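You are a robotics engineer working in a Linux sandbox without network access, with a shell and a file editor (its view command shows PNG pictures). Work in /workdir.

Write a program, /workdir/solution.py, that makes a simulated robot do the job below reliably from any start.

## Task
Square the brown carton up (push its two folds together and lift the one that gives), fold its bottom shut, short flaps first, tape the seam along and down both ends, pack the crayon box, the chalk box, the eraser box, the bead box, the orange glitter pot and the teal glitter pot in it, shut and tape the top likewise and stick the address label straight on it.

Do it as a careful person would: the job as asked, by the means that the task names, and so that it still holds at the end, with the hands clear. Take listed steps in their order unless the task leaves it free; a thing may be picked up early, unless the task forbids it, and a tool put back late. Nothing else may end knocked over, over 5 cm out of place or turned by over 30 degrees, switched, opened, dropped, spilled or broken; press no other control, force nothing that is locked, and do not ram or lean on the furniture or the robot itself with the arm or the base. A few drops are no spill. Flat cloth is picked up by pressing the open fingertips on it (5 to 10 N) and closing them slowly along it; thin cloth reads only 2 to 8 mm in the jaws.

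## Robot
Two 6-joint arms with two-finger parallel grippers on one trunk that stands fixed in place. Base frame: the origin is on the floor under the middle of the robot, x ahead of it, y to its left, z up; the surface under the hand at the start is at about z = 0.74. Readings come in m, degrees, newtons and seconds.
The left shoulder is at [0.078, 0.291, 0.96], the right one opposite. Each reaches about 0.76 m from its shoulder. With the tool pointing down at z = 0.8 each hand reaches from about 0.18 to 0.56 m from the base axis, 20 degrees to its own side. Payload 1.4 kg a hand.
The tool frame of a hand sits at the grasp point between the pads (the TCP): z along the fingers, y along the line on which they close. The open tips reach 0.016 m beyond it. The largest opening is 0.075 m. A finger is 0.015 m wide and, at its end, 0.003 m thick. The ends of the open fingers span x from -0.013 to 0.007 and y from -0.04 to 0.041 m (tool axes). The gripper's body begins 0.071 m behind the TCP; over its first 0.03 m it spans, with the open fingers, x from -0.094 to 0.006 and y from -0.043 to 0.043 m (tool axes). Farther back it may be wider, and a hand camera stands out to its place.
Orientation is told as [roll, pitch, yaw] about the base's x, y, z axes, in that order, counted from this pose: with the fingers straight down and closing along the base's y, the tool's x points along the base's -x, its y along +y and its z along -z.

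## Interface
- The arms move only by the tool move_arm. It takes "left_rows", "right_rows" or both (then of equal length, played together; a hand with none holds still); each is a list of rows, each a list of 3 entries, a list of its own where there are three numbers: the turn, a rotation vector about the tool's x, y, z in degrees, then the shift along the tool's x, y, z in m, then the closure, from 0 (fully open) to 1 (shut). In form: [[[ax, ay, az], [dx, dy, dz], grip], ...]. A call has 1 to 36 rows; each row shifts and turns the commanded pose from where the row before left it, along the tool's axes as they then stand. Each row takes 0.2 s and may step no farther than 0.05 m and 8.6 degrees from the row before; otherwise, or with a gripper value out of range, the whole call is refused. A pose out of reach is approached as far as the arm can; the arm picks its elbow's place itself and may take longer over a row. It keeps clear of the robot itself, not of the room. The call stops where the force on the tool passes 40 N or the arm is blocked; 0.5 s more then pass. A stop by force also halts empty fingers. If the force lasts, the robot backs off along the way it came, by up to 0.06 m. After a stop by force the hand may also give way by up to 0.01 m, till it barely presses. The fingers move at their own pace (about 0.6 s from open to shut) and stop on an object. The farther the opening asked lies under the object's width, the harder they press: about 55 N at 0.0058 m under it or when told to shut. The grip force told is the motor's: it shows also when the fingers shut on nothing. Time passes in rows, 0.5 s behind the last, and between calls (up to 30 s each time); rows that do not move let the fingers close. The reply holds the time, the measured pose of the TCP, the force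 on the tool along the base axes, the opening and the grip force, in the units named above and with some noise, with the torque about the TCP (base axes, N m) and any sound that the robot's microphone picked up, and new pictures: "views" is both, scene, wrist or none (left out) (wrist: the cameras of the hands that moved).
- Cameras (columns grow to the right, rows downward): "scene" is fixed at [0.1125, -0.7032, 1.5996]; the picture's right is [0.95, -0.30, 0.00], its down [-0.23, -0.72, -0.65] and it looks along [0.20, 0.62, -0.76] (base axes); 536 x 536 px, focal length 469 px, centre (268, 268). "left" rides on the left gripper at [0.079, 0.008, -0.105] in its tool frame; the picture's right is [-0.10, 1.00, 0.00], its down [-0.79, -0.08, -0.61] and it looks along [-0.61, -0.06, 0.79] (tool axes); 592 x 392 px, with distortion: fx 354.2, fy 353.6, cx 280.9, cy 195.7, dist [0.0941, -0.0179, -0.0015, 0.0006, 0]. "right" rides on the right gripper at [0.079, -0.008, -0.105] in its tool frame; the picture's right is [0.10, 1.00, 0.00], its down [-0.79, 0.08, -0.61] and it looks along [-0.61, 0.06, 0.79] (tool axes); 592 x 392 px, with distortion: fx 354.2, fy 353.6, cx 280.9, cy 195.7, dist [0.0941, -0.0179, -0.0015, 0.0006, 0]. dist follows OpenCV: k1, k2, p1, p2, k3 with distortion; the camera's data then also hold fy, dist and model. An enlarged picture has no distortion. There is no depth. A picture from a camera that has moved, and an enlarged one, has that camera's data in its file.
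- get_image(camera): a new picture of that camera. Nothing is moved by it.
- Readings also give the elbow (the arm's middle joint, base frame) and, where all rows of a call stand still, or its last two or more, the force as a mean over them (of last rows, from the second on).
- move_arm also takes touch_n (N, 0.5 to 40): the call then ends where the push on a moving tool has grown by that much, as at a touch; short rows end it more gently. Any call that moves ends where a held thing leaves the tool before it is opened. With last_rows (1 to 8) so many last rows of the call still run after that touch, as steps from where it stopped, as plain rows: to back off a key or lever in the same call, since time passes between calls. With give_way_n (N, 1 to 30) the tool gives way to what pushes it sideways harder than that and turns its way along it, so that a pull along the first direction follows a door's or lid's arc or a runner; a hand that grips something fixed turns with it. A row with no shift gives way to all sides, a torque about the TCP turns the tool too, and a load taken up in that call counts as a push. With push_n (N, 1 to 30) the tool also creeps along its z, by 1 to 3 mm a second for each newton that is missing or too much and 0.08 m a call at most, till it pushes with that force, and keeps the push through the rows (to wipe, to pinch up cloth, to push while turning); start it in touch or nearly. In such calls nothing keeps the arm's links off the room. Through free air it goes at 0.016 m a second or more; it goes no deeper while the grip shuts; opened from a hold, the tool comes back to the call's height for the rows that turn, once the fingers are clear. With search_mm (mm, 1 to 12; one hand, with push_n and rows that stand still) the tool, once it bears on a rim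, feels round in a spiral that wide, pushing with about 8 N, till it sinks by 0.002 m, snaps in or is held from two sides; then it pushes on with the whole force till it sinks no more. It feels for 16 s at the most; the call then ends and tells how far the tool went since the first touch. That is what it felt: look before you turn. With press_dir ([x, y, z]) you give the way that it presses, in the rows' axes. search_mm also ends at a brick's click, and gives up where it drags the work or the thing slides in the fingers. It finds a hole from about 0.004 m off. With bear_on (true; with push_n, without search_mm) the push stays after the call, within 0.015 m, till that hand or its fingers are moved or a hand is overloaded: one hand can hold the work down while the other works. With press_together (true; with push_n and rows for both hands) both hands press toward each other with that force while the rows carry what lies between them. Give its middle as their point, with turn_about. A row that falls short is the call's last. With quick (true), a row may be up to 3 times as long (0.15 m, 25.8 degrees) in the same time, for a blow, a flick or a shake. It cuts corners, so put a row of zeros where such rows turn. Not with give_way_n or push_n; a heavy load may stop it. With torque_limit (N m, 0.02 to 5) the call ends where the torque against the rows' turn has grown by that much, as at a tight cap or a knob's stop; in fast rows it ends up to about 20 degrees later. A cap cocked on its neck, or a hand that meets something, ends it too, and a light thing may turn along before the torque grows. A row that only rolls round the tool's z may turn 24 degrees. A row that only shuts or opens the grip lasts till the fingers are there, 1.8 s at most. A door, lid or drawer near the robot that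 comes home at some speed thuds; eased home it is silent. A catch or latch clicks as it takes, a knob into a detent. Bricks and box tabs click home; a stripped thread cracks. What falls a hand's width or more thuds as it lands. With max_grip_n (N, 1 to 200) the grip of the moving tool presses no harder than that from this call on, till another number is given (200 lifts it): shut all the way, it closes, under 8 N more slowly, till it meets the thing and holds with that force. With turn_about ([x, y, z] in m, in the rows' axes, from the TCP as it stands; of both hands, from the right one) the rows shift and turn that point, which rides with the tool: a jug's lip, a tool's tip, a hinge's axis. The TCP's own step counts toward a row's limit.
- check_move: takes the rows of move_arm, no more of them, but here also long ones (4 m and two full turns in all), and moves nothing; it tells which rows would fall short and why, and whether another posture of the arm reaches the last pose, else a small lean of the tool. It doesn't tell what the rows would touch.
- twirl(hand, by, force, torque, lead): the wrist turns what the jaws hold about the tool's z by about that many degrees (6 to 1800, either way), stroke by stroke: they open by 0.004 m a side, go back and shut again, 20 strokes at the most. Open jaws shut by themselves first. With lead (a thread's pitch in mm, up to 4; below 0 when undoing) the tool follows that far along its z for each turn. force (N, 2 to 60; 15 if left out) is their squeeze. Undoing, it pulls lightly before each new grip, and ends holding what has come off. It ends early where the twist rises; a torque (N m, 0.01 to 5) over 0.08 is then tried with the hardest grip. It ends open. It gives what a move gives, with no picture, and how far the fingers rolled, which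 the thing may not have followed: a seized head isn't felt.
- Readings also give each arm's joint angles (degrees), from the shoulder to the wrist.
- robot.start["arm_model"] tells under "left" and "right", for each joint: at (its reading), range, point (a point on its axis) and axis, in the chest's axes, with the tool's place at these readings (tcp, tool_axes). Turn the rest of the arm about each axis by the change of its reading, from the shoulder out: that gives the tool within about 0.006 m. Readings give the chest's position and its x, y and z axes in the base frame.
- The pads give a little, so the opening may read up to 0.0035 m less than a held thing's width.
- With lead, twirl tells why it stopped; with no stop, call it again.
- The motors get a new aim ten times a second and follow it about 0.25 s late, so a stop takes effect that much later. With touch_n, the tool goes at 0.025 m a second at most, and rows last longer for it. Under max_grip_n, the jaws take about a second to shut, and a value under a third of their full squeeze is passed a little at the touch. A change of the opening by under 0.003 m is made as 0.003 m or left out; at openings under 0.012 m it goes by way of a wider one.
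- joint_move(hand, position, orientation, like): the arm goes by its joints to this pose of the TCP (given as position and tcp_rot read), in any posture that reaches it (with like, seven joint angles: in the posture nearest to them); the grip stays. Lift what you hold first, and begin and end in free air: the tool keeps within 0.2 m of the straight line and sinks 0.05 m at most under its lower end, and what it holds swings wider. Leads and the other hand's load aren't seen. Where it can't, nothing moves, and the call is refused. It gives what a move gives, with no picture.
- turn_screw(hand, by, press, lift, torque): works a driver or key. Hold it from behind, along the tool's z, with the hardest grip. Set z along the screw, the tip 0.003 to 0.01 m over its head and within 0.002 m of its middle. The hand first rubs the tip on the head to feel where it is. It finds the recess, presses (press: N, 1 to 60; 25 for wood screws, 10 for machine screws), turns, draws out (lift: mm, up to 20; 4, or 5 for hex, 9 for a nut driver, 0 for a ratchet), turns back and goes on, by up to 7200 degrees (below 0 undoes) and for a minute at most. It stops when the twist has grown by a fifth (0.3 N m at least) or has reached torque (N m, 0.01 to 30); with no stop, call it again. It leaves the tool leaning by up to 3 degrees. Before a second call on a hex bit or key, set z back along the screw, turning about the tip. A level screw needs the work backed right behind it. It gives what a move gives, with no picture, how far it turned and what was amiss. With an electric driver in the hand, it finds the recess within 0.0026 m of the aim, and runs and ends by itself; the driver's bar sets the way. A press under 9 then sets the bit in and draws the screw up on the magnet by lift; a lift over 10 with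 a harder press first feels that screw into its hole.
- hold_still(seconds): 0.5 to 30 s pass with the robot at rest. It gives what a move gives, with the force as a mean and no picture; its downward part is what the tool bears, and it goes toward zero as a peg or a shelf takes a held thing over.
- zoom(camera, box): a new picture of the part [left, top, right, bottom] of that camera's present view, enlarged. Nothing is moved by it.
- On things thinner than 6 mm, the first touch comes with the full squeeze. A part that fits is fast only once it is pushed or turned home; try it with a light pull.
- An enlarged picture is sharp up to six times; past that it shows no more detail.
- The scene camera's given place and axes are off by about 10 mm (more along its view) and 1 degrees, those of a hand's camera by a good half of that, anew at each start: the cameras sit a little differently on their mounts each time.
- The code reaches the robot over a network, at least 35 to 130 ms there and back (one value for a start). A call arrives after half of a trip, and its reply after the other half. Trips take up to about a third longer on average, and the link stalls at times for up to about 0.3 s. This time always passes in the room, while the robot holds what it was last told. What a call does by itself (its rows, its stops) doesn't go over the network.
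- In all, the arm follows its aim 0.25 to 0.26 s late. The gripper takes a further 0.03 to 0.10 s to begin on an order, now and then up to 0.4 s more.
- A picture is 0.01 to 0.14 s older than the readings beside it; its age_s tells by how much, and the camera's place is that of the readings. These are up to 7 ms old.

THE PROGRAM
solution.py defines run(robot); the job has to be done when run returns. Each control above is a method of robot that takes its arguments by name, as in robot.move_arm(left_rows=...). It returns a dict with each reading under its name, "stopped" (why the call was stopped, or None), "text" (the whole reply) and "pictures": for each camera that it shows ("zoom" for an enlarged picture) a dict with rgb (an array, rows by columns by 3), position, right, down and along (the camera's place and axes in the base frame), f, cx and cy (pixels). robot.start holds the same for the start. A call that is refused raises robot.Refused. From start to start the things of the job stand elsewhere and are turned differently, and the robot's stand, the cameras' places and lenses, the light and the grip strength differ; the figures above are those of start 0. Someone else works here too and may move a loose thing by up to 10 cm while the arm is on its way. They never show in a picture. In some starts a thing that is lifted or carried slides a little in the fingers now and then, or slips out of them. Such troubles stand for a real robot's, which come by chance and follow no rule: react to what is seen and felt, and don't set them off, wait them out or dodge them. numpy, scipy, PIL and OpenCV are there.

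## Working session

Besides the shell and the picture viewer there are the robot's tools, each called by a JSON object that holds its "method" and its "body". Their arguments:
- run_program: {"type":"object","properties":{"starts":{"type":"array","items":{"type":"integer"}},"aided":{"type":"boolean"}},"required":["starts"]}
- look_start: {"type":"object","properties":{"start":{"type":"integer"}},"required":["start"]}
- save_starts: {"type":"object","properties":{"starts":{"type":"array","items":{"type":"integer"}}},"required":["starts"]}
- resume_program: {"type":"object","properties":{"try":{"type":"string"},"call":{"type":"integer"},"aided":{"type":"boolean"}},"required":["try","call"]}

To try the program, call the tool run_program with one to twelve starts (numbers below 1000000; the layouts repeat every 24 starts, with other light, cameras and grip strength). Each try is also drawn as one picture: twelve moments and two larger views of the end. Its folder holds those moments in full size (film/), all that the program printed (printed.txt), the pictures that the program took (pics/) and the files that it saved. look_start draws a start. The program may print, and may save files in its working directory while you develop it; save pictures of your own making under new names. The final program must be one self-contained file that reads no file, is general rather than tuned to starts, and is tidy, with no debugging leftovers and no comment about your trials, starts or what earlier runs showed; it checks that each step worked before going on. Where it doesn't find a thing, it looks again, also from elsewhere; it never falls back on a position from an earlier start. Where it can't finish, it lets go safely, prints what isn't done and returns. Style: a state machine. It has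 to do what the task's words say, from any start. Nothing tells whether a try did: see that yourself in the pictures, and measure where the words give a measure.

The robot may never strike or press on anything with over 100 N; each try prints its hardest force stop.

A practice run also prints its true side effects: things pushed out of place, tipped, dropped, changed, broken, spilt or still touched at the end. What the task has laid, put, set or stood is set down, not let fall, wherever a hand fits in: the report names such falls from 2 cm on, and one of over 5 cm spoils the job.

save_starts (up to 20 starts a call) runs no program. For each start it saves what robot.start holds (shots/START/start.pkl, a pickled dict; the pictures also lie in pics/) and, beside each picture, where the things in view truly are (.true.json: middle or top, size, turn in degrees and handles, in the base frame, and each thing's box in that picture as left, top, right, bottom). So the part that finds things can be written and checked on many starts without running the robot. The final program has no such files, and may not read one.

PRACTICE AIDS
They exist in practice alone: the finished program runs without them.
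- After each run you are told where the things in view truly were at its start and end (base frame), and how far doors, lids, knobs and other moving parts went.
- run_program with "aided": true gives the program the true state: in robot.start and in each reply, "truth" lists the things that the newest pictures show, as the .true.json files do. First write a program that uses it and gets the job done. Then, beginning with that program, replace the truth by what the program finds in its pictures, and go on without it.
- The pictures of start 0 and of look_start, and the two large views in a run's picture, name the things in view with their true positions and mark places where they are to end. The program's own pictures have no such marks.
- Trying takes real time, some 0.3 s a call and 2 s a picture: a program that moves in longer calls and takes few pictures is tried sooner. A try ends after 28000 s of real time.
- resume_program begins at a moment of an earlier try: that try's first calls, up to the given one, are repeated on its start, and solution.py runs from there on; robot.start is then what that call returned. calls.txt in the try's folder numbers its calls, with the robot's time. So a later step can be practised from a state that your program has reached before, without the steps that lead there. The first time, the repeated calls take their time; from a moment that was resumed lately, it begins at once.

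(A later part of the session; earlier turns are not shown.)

```bash
cd /workdir/dev; cat > t24.py <<'E'
from t23 import *
rng=np.random.default_rng(0); ims=[]
def pic(r,call):
    s=cv2.imread(glob.glob('/workdir/runs/%s_start14/s%04d_*.jpg'%(r,call))[0],0).astype(float); fs=glob.glob('/workdir/runs/%s_start14/pics/*zoom.png'%r)
    return cam(max(fs,key=lambda f: np.corrcoef(cv2.imread(f,0).ravel(),s.ravel())[0,1]))
def show(c,C):
    im=np.clip(c.rgb,0,255).astype(np.uint8); P,D,S=open_edges(C,c.pose.p)
    for u,v in c.project(P[S]): cv2.circle(im,(int(round(u)),int(round(v))),2,(255,0,0),-1)
    draw(im,c,panel_corners(C)[8:],(0,0,255)); ims.append(im)
for r,call in (('047',125),('072',153),('072',168),('072',180),('072',231),('075',241),('076',301)):
    T=[C for c,t,C in cases(r) if c==call][0]; c=pic(r,call); up=np.nan_to_num(T.upper,nan=30); print(r,call,T.corner,T.upper)
    for k in range(3):
        shear=12 if call<170 else 0; bend=vec(8,20,8,8) if call<200 else vec(8,8,15,15)
        G=standing(*(T.pose.p[:2]+rng.normal(size=2)*.012),T.pose.yaw+rng.normal()*6,T.corner+rng.normal()*shear,tuple(np.minimum(up+rng.normal(size=4)*bend,92)))
        t0=time.time(); f=locate_carton([c],G,shear=shear,bend=bend); F=f.found
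        print('    ',err(F.pose,T.pose,360),round(F.corner-T.corner),ints(F.upper),'own %.2f c %.2f s %.2f %.1fs'%(*f[1:],time.time()-t0))
    show(c,F)
c=pic('035',89); flat=flat_truth(truth(14))
for k in range(3):
    G=Carton(flat@level(*rng.normal(size=2)*.012,0,rng.normal()*5)@Pose(vec(.012,0,.07),rot(X,90)),62+10*rng.normal(),OPEN,OPEN); f=locate_carton([c],G,shear=12); F=f.found; print(ints(1000*F.pose.p),round(F.pose.yaw),round(F.corner),ints(F.upper),f[1:])
show(c,F); save('m.png',ims,4,.8)
E
python3 t24.py; grep -A1 "lying" ../runs/035_start14/log.txt | cut -c1-200 | tail -4
```

```text
047 125 90.0 (1.0, 0.0, 0.0, -10.0)
     -3,0,-1 1 (2,2,2,-9) own 0.66 c 1.19 s 1.00 2.7s
     -3,-1,-1 0 (2,2,2,-10) own 0.66 c 1.18 s 1.00 2.4s
     -3,1,-1 2 (3,2,1,-1) own 0.67 c 1.20 s 1.00 2.3s
072 153 85.0 (nan, nan, nan, nan)
     -6,0,1 -1 (5,1,1,-8) own 0.94 c 1.87 s 1.00 2.5s
     -4,-1,2 0 (3,2,1,35) own 0.96 c 1.60 s 1.00 2.9s
     -4,-1,2 -1 (3,2,1,36) own 0.95 c 1.60 s 1.00 2.9s
072 168 89.0 (1.0, 22.0, 0.0, -10.0)
     -4,-1,1 -1 (3,25,3,-11) own 0.74 c 1.42 s 1.00 2.8s
     -5,-2,0 0 (3,25,4,-12) own 0.74 c 1.42 s 1.00 3.1s
     -4,-2,1 0 (3,22,4,-11) own 0.73 c 1.41 s 1.00 3.2s
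072 180 89.0 (1.0, 63.0, 0.0, -10.0)
     -4,0,1 0 (3,87,3,-11) own 0.79 c 1.51 s 1.00 3.1s
     -4,0,1 0 (3,77,3,-11) own 0.80 c 1.52 s 1.00 3.0s
     -4,0,1 0 (3,29,3,-10) own 0.80 c 1.52 s 1.00 3.0s
072 231 90.0 (86.0, 85.0, 33.0, 38.0)
     -5,2,0 0 (82,88,36,10) own 0.71 c 1.14 s 1.00 3.0s
     -5,2,0 0 (69,86,36,24) own 0.70 c 1.15 s 1.00 3.1s
     -5,1,0 0 (77,87,36,23) own 0.70 c 1.14 s 1.00 3.1s
075 241 90.0 (90.0, 90.0, 90.0, 90.0)
     -7,0,0 0 (89,81,89,90) own 0.62 c 1.43 s 1.00 3.0s
     -6,1,0 0 (89,90,93,93) own 0.62 c 1.43 s 1.00 3.1s
     -6,1,0 0 (90,88,92,93) own 0.62 c 1.43 s 1.00 3.0s
076 301 90.0 (nan, nan, nan, nan)
     -5,0,0 0 (26,29,87,87) own 0.96 c 1.95 s 1.00 3.0s
     -5,0,1 0 (37,28,81,81) own 0.96 c 1.94 s 1.00 3.0s
     -4,1,1 0 (48,29,87,85) own 0.96 c 1.94 s 1.00 3.2s
(441,29,815) -98 73 (-1,3,5,-2) (np.float64(0.9756435948820719), np.float32(1.8783512), np.float64(1.0))
(441,29,815) -97 73 (-2,7,5,-3) (np.float64(0.9774477447744775), np.float32(1.8894894), np.float64(1.0))
(441,29,815) -98 73 (-1,3,6,-1) (np.float64(0.9775823827629911), np.float32(1.8858607), np.float64(1.0))
== lying #88 t139 wall 27
   #89 lying  Kb:0 Fb:0 Lb:-0 Kt:0 Lt:-0 Kw:109 Lw:71 in (409,57,818) -98.0 F (448,51,742) tilt 0
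    tube (445,27,815) yaw -98 axis (99,-14,0) th 71 n8 res 0.9
```

View /workdir/tmp/m.png

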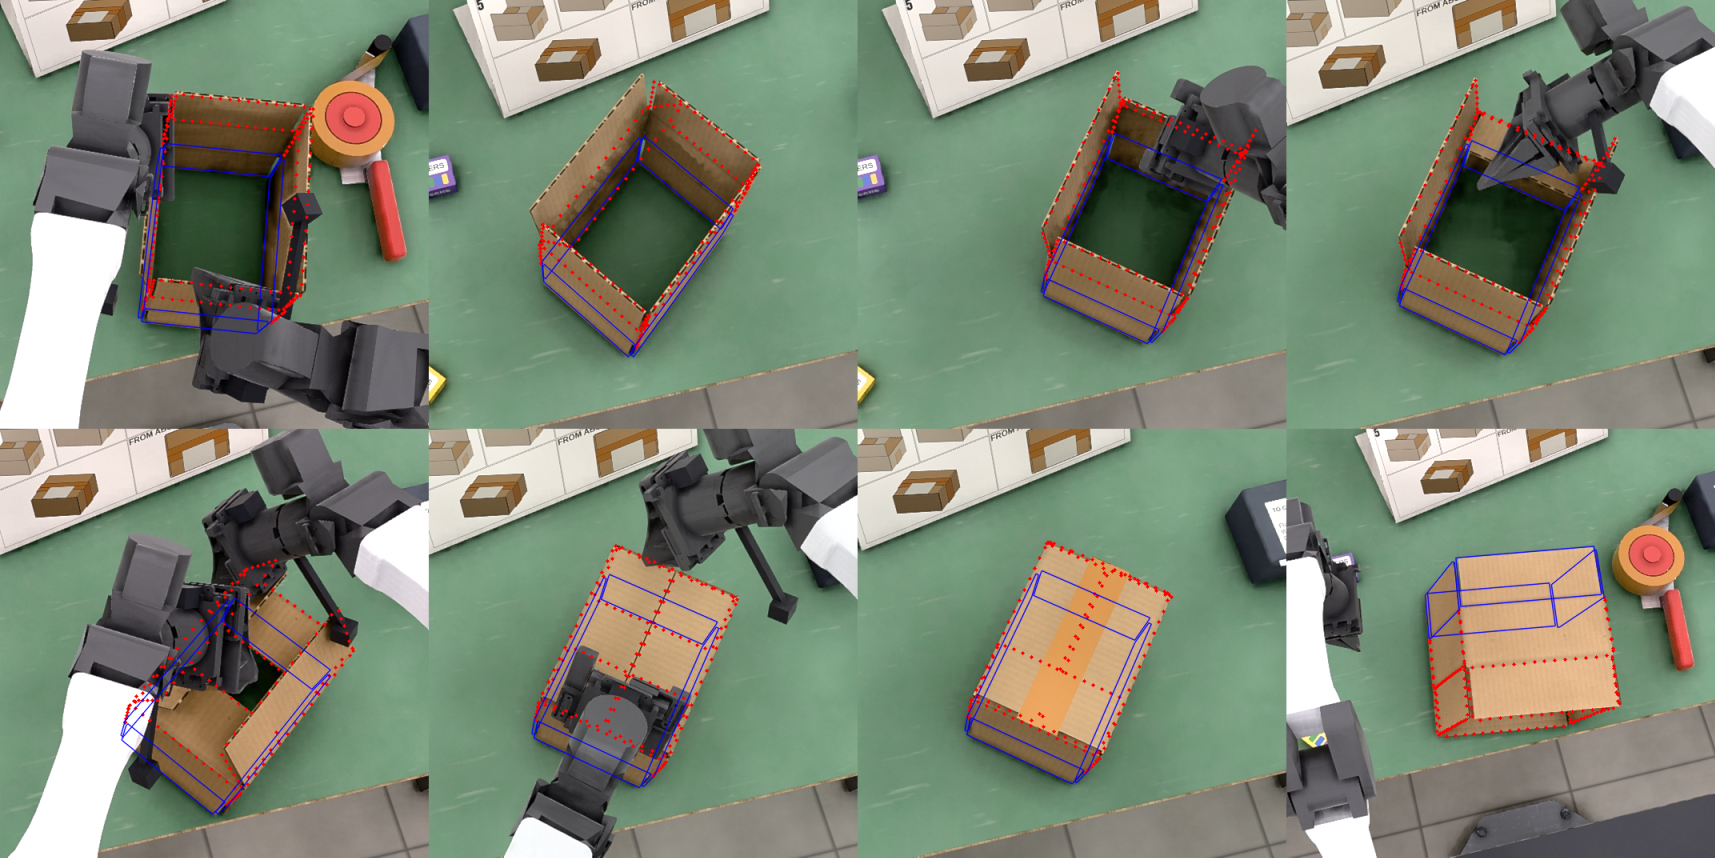

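```bash
cd /workdir; grep calibrated runs/033_start14/log.txt runs/008_start12/log.txt; cd dev; python3 - <<'E'
from data import *
for n in (14,12): f=flat_truth(truth(n)); print(f.p,f.yaw)
import time
cams,T,x=scene_set(1)
for n in list(range(24)):
    b=Body(FakeRobot(n)); cam=b.scene; pts=grid((.3,-.45),(.75,.5),.02,.8).reshape(-1,3); pts=pts[cam.shows(cam.project(pts))]; s=''
    for h in HANDS:
        for j1 in (50,80,110,140):
            P=Pose(vec(.06,.3*SIDE[h],.95)+.316*vec(cos(j1),SIDE[h]*sin(j1),0),rot(Z,(j1-15)*SIDE[h])@DOWN); q=b.arms[h].angles(P); m,r=b.arms[h].balls(q[None])
            d=unit(pts-cam.pose.p); rel=m[0]-cam.pose.p; hid=(np.linalg.norm(np.cross(d[:,None],rel),axis=-1)<r+.01).any(1); s+=' %d'%round(100*hid.mean())
        s+=' |'
    print(n,s,end='    ')
E
```

```text
runs/033_start14/log.txt:calibrated {'left': 11, 'right': 11} [0.2 0.3 0.8 0.8 0.5 0.3 0.2 2.1 0.3 0.6 1.1 1.3 0.2 0.4 1.6 0.4 1.2 0.9 0.2 0.5 0.6 0.4 0.2 1.  0.2] [0.445 0.038 0.74 ] -96.61572134629513
runs/008_start12/log.txt:calibrated {'left': 11, 'right': 11} [0.1 0.4 0.2 1.4 0.5 0.4 1.9 0.5 0.7 1.3 0.5 0.6 0.3 0.3 0.9 0.3 0.4 0.5 0.5 1.2 0.8 0.3 0.4 0.5 0.3] [0.394 0.128 0.74 ] -89.89947081298868
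[0.449 0.038 0.74 ] -96.99999999987931
[0.397 0.131 0.74 ] -89.9999999998854
0  0 0 0 0 | 22 0 0 0 |    1  0 0 0 0 | 0 0 0 0 |    2  0 0 0 0 | 0 0 0 0 |    3  0 0 0 0 | 0 0 0 0 |    4  0 0 0 0 | 0 0 0 0 |    5  0 0 0 0 | 0 0 0 0 |    6  0 0 0 0 | 0 0 0 0 |    7  0 0 0 0 | 0 0 0 0 |    8  0 0 0 0 | 0 0 0 0 |    9  0 0 0 0 | 0 0 0 0 |    10  0 0 0 0 | 0 0 0 0 |    11  0 0 0 0 | 0 0 0 0 |    12  0 0 0 0 | 0 0 0 0 |    13  0 0 0 0 | 0 0 0 0 |    14  0 0 0 0 | 0 0 0 0 |    15  0 0 0 0 | 0 0 0 0 |    16  0 0 0 0 | 0 0 0 0 |    17  0 0 0 0 | 0 0 0 0 |    18  0 0 0 0 | 0 0 0 0 |    19  1 0 0 0 | 0 0 0 0 |    20  0 0 0 0 | 0 0 0 0 |    21  0 0 0 0 | 0 0 0 0 |    22  0 0 0 0 | 24 0 0 0 |    23  0 0 0 0 | 0 0 0 0 |    
```

```bash
cd /workdir/dev; cat > mklay.py <<'E'
from data import *
out={}
for n in range(24):
    T=truth(n)
    if n<12:
        cams,T,x=scene_set(n); c=mosaic(cams)
    else:
        b=Body(FakeRobot(n)); c=Camera(b.robot.start['pictures']['scene']); c.rgb=c.rgb*colour_gains(c.rgb).astype(np.float32)
        for a in b.arms.values(): m,r=a.balls(a.q[None]); c.hide(m[0],r)
    H=table_top(c); c=only_table(c,H); P={}; s=''
    for name,look in LOOKS.items():
        Q=true_place(T,name) if name!='card' else None
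        if Q is None:
            f=spot(c,look); Q=f.found if f.own>.15 and f.contrast>.7 else None
            if Q is None: s+=' MISSING '+name
        if Q is not None: P[name]=tuple(Q)
    try: flat=flat_truth(T)
    except KeyError: flat=spot_flat(c); s+=' flat spotted'
    out[n]=(P,H,tuple(flat))
    d=lambda k: '%s(%.2f,%.2f,%d)'%(k[0],*P[k][0][:2],Pose(*P[k]).yaw) if k in P else ''
    print(n,'e%.2f'%H[:,0].min(),'F(%.2f,%.2f,%d)'%(*flat.p[:2],flat.yaw),d('card'),d('gun'),d('feeder'),s)
pickle.dump(out,open('/workdir/tmp/layouts.pkl','wb'))
E
python3 mklay.py; cat > t25.py <<'E'
from data import *
b=fake_body(); b.things={}
def ext(tag,h,poses,C,width):
    m,r=b.arms[h].balls(b.arms[h].angles(stack(poses)),width); r=np.broadcast_to(r,m.shape[:2])
    for top in (.79,.82):
        low=m[...,2]-r<top; p=C.pose.local(m[low]); print(tag,top,ints(1000*(p-r[low][:,None]).min(0)[:2]) if len(p) else '',ints(1000*(p+r[low][:,None]).max(0)[:2]) if len(p) else '')
C=standing(.47,-.05,-38,upper=SHUT,lower=SHUT); b.right.carry(REVERSED.inverse(),GUN_BALLS,4.3,vec(.02,0,.028)); T=Taping(b,C); w=END+.012
ext('far','right',[T.pose(-w-.04,-.045,-15),T.pose(-w,-.045,-15)],C,.022); ext('near','right',[T.pose(w,-.045,52),T.pose(w,-.045,25),T.pose(w+.035,-.04,25)],C,.022)
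E
python3 t25.py
```

```text
0 e0.16 F(0.40,-0.03,14) c(0.61,-0.05,5) g(0.34,-0.28,8) f(0.41,-0.49,-12) 
1 e0.25 F(0.51,-0.03,-25) c(0.72,-0.08,-3) g(0.48,-0.25,-1) f(0.48,-0.48,3) 
2 e0.15 F(0.37,0.15,-60) c(0.68,0.06,1) g(0.42,-0.15,0) f(0.28,-0.35,8) 
3 e0.30 F(0.44,0.12,-69) c(0.78,-0.00,4) g(0.51,-0.17,13) f(0.55,-0.38,24) 
4 e0.30 F(0.44,-0.04,-107) c(0.76,0.05,-4) g(0.60,-0.27,0) f(0.37,-0.47,18) 
5 e0.30 F(0.44,0.08,-109) c(0.80,0.10,5) g(0.53,-0.15,0) f(0.47,-0.36,15) 
6 e0.20 F(0.40,0.05,-89) c(0.70,0.01,0) g(0.41,-0.24,1) f(0.38,-0.38,0) 
7 e0.30 F(0.52,0.04,-86) c(0.72,0.13,0) g(0.48,-0.21,8) f(0.46,-0.42,19) 
8 e0.31 F(0.50,0.05,-101) c(0.79,0.12,2) g(0.63,-0.20,4) f(0.52,-0.42,-9) 
9 e0.25 F(0.44,0.10,-113) c(0.72,-0.04,-1) g(0.53,-0.19,4) f(0.34,-0.39,-17) 
10 e0.25 F(0.44,-0.10,-123) c(0.76,-0.16,7) g(0.47,-0.33,-2) f(0.41,-0.51,11) 
11 e0.35 F(0.50,-0.05,-90) c(0.84,-0.07,-5) g(0.58,-0.30,12) f(0.61,-0.52,28) 
12 e0.24 F(0.40,0.13,-89) c(0.74,0.05,0) g(0.46,-0.19,1) f(0.42,-0.33,0) 
13 e0.20 F(0.33,0.00,-93) c(0.66,-0.02,5) g(0.41,-0.25,6) f(0.40,-0.46,24) 
14 e0.29 F(0.45,0.04,-96) c(0.76,-0.03,11) g(0.51,-0.24,-4) f(0.58,-0.41,0) 
15 e0.31 F(0.51,0.03,-67) c(0.79,-0.02,-2) g(0.53,-0.24,0) f(0.47,-0.45,-19) 
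16 e0.21 F(0.34,-0.06,-95) c(0.71,-0.09,-7) g(0.46,-0.32,7) f(0.31,-0.52,7)  MISSING bead box
17 e0.38 F(0.49,0.08,-79) c(0.85,0.17,-6) g(0.60,-0.21,2) f(0.52,-0.38,24) 
18 e0.31 F(0.54,0.14,-7) c(0.84,0.11,0) g(0.65,-0.10,2) f(0.45,-0.36,-31) 
19 e0.17 F(0.28,-0.01,-101) c(0.67,-0.10,-6) g(0.46,-0.25,-74) f(0.43,-0.43,-13) 
20 e0.29 F(0.44,0.11,-93) c(0.77,0.03,-2) g(0.48,-0.16,1) f(0.55,-0.35,15) 
21 e0.31 F(0.49,0.01,-68) c(0.83,0.12,6) g(0.63,-0.22,-10) f(0.44,-0.42,-3) 
22 e0.22 F(0.39,-0.05,-108) c(0.70,-0.16,9) g(0.44,-0.32,14) f(0.48,-0.51,-22) 
23 e0.22 F(0.36,0.05,-116) c(0.72,0.02,0) g(0.47,-0.13,-88) f(0.44,-0.36,8) 
far 0.79 (107,-27) (175,29)
far 0.82 (107,-27) (213,29)
near 0.79 (-173,-27) (-110,29)
near 0.82 (-186,-27) (-95,29)
```

```bash
cd /workdir && python3 - <<'E'
p='src/d_body.py'; s=open(p).read()
s=s.replace('''PARK = {hand: Pose(vec(.24, .56 * SIDE[hand], .95), rot(Z, 40 * SIDE[hand]) @ DOWN) for hand in HANDS}''',
'''PARK = {"left": Pose(vec(.24, .56, .95), rot(Z, 40) @ DOWN), "right": Pose(vec(.13, -.6, .95), rot(Z, -62) @ DOWN)}''')
s=s.replace('''        self.scene.rgb = self.scene.rgb[:, :, :1]
''','')
a=s.index('    def look(self, name')
s=s[:a]+'''    def picture(self, name, box=None):
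        """A picture, or an enlarged part of one, in the table's usual colours and with the camera's true pose."""
        if box is None:
            camera = Camera(self.robot.get_image(camera=name)["pictures"][name])
        else:
            camera = Camera(self.robot.zoom(camera=name, box=[int(side) for side in box])["pictures"]["zoom"])
        gains = colour_gains(camera.rgb)
        if gains is not None:
            self.gains[name] = gains
        camera.rgb = camera.rgb * self.gains[name].astype(np.float32)
        camera.pose = self.scene_error @ camera.pose if name == "scene" else self.arms[name].pose @ self.eye(name)
        for arm in self.arms.values():
            middles, radii = arm.balls(arm.q[None])
            camera.hide(middles[0], radii)
        return camera

    def look(self, around, size=.25):
        """The scene camera's picture, enlarged round a point."""
        seen = self.scene.placed(self.scene_error @ self.scene.pose)
        rows, columns = seen.clear.shape
        half = min(seen.f[0] * size / norm(around - seen.pose.p), rows / 2 - 1)
        u, v = np.clip(seen.project(around), half, vec(columns, rows) - half - 1)
        return self.picture("scene", (u - half, v - half, u + half, v + half))

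    def overview(self):
        """The scene camera's whole picture at twice its size, pieced together from four."""
        v, u = (side // 2 for side in self.scene.clear.shape)
        pieces = [[self.picture("scene", (left, top, left + u, top + v)) for left in (0, u)] for top in (0, v)]
        camera = pieces[0][0]
        camera.rgb, camera.clear = (np.vstack([np.hstack([getattr(piece, part) for piece in row]) for row in pieces])
                                    for part in ("rgb", "clear"))
        return camera

    def viewpoint(self, hand, target, distance, R):
        """The tool pose with these axes whose camera has the target over the fingertips."""
        return Pose(target - R @ (self.eye(hand) @ (distance * SIGHT)), R)

    def view(self, hand, target, distance=.28, side=Z):
        """A picture of a target by a hand's camera, from as near to one side as the arm easily gets."""
        arm, poses = self.arms[hand], self.viewpoint(hand, target, distance, ATTITUDES)
        rooms = self.ease(hand, poses, self.outlines, partner=self.other(hand).q)
        best = np.argmin(crowding(rooms[:, None], 28) + 300 * ATTITUDES @ self.eye(hand).R @ SIGHT @ unit(side)
                         + .15 * np.abs(arm.angles(poses) - arm.aim).sum(1))
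        self.travel(hand, Pose(poses.p[best], poses.R[best]))
        self.wait(.5)
        return self.picture(hand)

    @property
    def idle(self):
        """The hands that neither hold nor press anything."""
        return [hand for hand, arm in self.arms.items() if arm.held is None and not arm.force.any()]

    def unblock(self, points):
        """Park the idle hands that hide some of these points from the scene camera."""
        eye = self.scene.pose.p
        for hand in self.idle:
            middles, radii = self.arms[hand].balls(self.arms[hand].q[None])
            if (np.linalg.norm(np.cross(unit(points - eye)[:, None], middles[0] - eye), axis=-1) < radii).any(1).mean() > .08:
                self.park(hand)
'''
s=s.replace('FREE = np.zeros(3)\n','FREE = np.zeros(3)\nSIGHT = unit(vec(0, -.15, 1))\n')
s=s.replace('''self.things = {"card": block(BASE, (.64, -.4, .7), (1.2, .4, 1.08))}''','''self.things = {}''')
open(p,'w').write(s)
p='src/c_cam.py'; s=open(p).read()
s=s.replace('''    def colours(self, points):''','''    def confine(self, corners):
        """Mark what lies beyond an outline on the table as unseen."""
        rows, columns = self.clear.shape
        pixels = np.stack(np.meshgrid(np.arange(1.5, columns, 4), np.arange(1.5, rows, 4)), -1)
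        within = (inside(corners, self.at_height(pixels, TABLE)) > 0) & (self.rays(pixels)[..., 2] < 0)
        self.clear &= cv2.resize(within.astype(np.uint8), (columns, rows), interpolation=cv2.INTER_NEAREST)
        return self

    def colours(self, points):''')
open(p,'w').write(s)
p='src/g7_see.py'; s=open(p).read()
a=s.index('def inside('); b=s.index('def grounded(')
ins=s[a:b]; s=s[:a]+s[b:]
s+='''

def is_sure(fit, seen=.5):
    return fit.own > .15 and fit.contrast > .8 and fit.seen > seen


def outline_of(name, place):
    """The block that the arms keep away from."""
    if name in GOODS:
        return solid(GOODS[name], place)
    return {"gun": block(place, (-.155, -.065, 0), (.155, .065, .06)), "feeder": feeder_under(place.shifted(.075 * Z)),
            "card": block(place @ CARD_FACE, (0, -.21, 0), (.15, .21, .3))}[name]


class Eyes:
    """Knows where the things lie, and looks for them again when asked."""

    LOOKOUTS = (("left", .45, .35), ("right", .45, -.35), ("left", .6, .15), ("right", .6, -.1), ("left", .35, .1))

    def __init__(self, body):
        self.body, self.places, self.table = body, {}, None

    def on_table(self, points):
        """How far points lie within the table's edges."""
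        return inside(self.table, points)

    def note(self, name, place):
        self.places[name], self.body.things[name] = place, outline_of(name, place)
        return place

    def overviews(self):
        """Pictures of the table: from the scene camera, and then from hands that are free to look round."""
        body = self.body
        body.park(*body.idle)
        camera = body.overview()
        if self.table is None:
            self.table = table_top(camera)
        yield camera.confine(self.table)
        for hand, x, y in self.LOOKOUTS:
            if hand in body.idle:
                camera = body.view(hand, vec(x, y, TABLE), .4)
                body.park(hand)
                yield camera.confine(self.table)

    def seek(self, *names):
        """Look for things all over the table; give the names of those that were not found."""
        missing = list(names)
        for camera in self.overviews():
            for name in list(missing):
                fit = spot(camera, LOOKS[name]); seen(name, fit, [camera])
                if is_sure(fit, .4):
                    self.note(name, fit.found)
                    missing.remove(name)
            if not missing:
                break
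        return missing

    def find(self, name):
        """Where a thing lies now: near where it was, or anywhere."""
        place = self.places[name]
        cameras = [self.body.look(place.p, .2)]
        fit = locate(cameras, LOOKS[name], place); seen(name, fit, cameras)
        if is_sure(fit, .7):
            return self.note(name, fit.found)
        if self.seek(name):
            raise Trouble(f"the {name} is not to be seen")
        return self.places[name]

    def confirm(self, name, camera):
        """Whether a picture from close by shows the thing about where it was; notes just where."""
        was = self.places[name]
        fit = locate([camera], LOOKS[name], was, .006); seen(name, fit, [camera])
        if not is_sure(fit, .2):
            return False
        self.note(name, fit.found)
        return norm(fit.found.p - was.p) < .015 and abs(wrap(fit.found.yaw - was.yaw)) < 10

    def carton(self, guess, **doubt):
        """The carton as it is now, from a guess; None if it is not like that."""
        body = self.body
        points = panel_corners(guess).reshape(-1, 3)
        body.unblock(points)
        cameras = [body.look(points.mean(0), .26)]
        for hand in [None] + body.idle[::-1]:
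            if hand:
                cameras.append(body.view(hand, guess.pose.p, .38))
            fit = locate_carton(cameras, guess, **doubt); seen("carton", fit, cameras, guess, doubt)
            if fit.own > .6 and fit.contrast > 1.2 and fit.seen > .55:
                body.things["carton"] = fit.found
                return fit.found
        return None
'''
open(p,'w').write(s)
p='src/a_head.py'; s=open(p).read()
s=s.replace('BASE = level(0, 0, 0, 0)',ins+'BASE = level(0, 0, 0, 0)').replace('from collections import namedtuple','from collections import Counter, namedtuple')
open(p,'w').write(s)
E
echo ok
```

```text
ok
```

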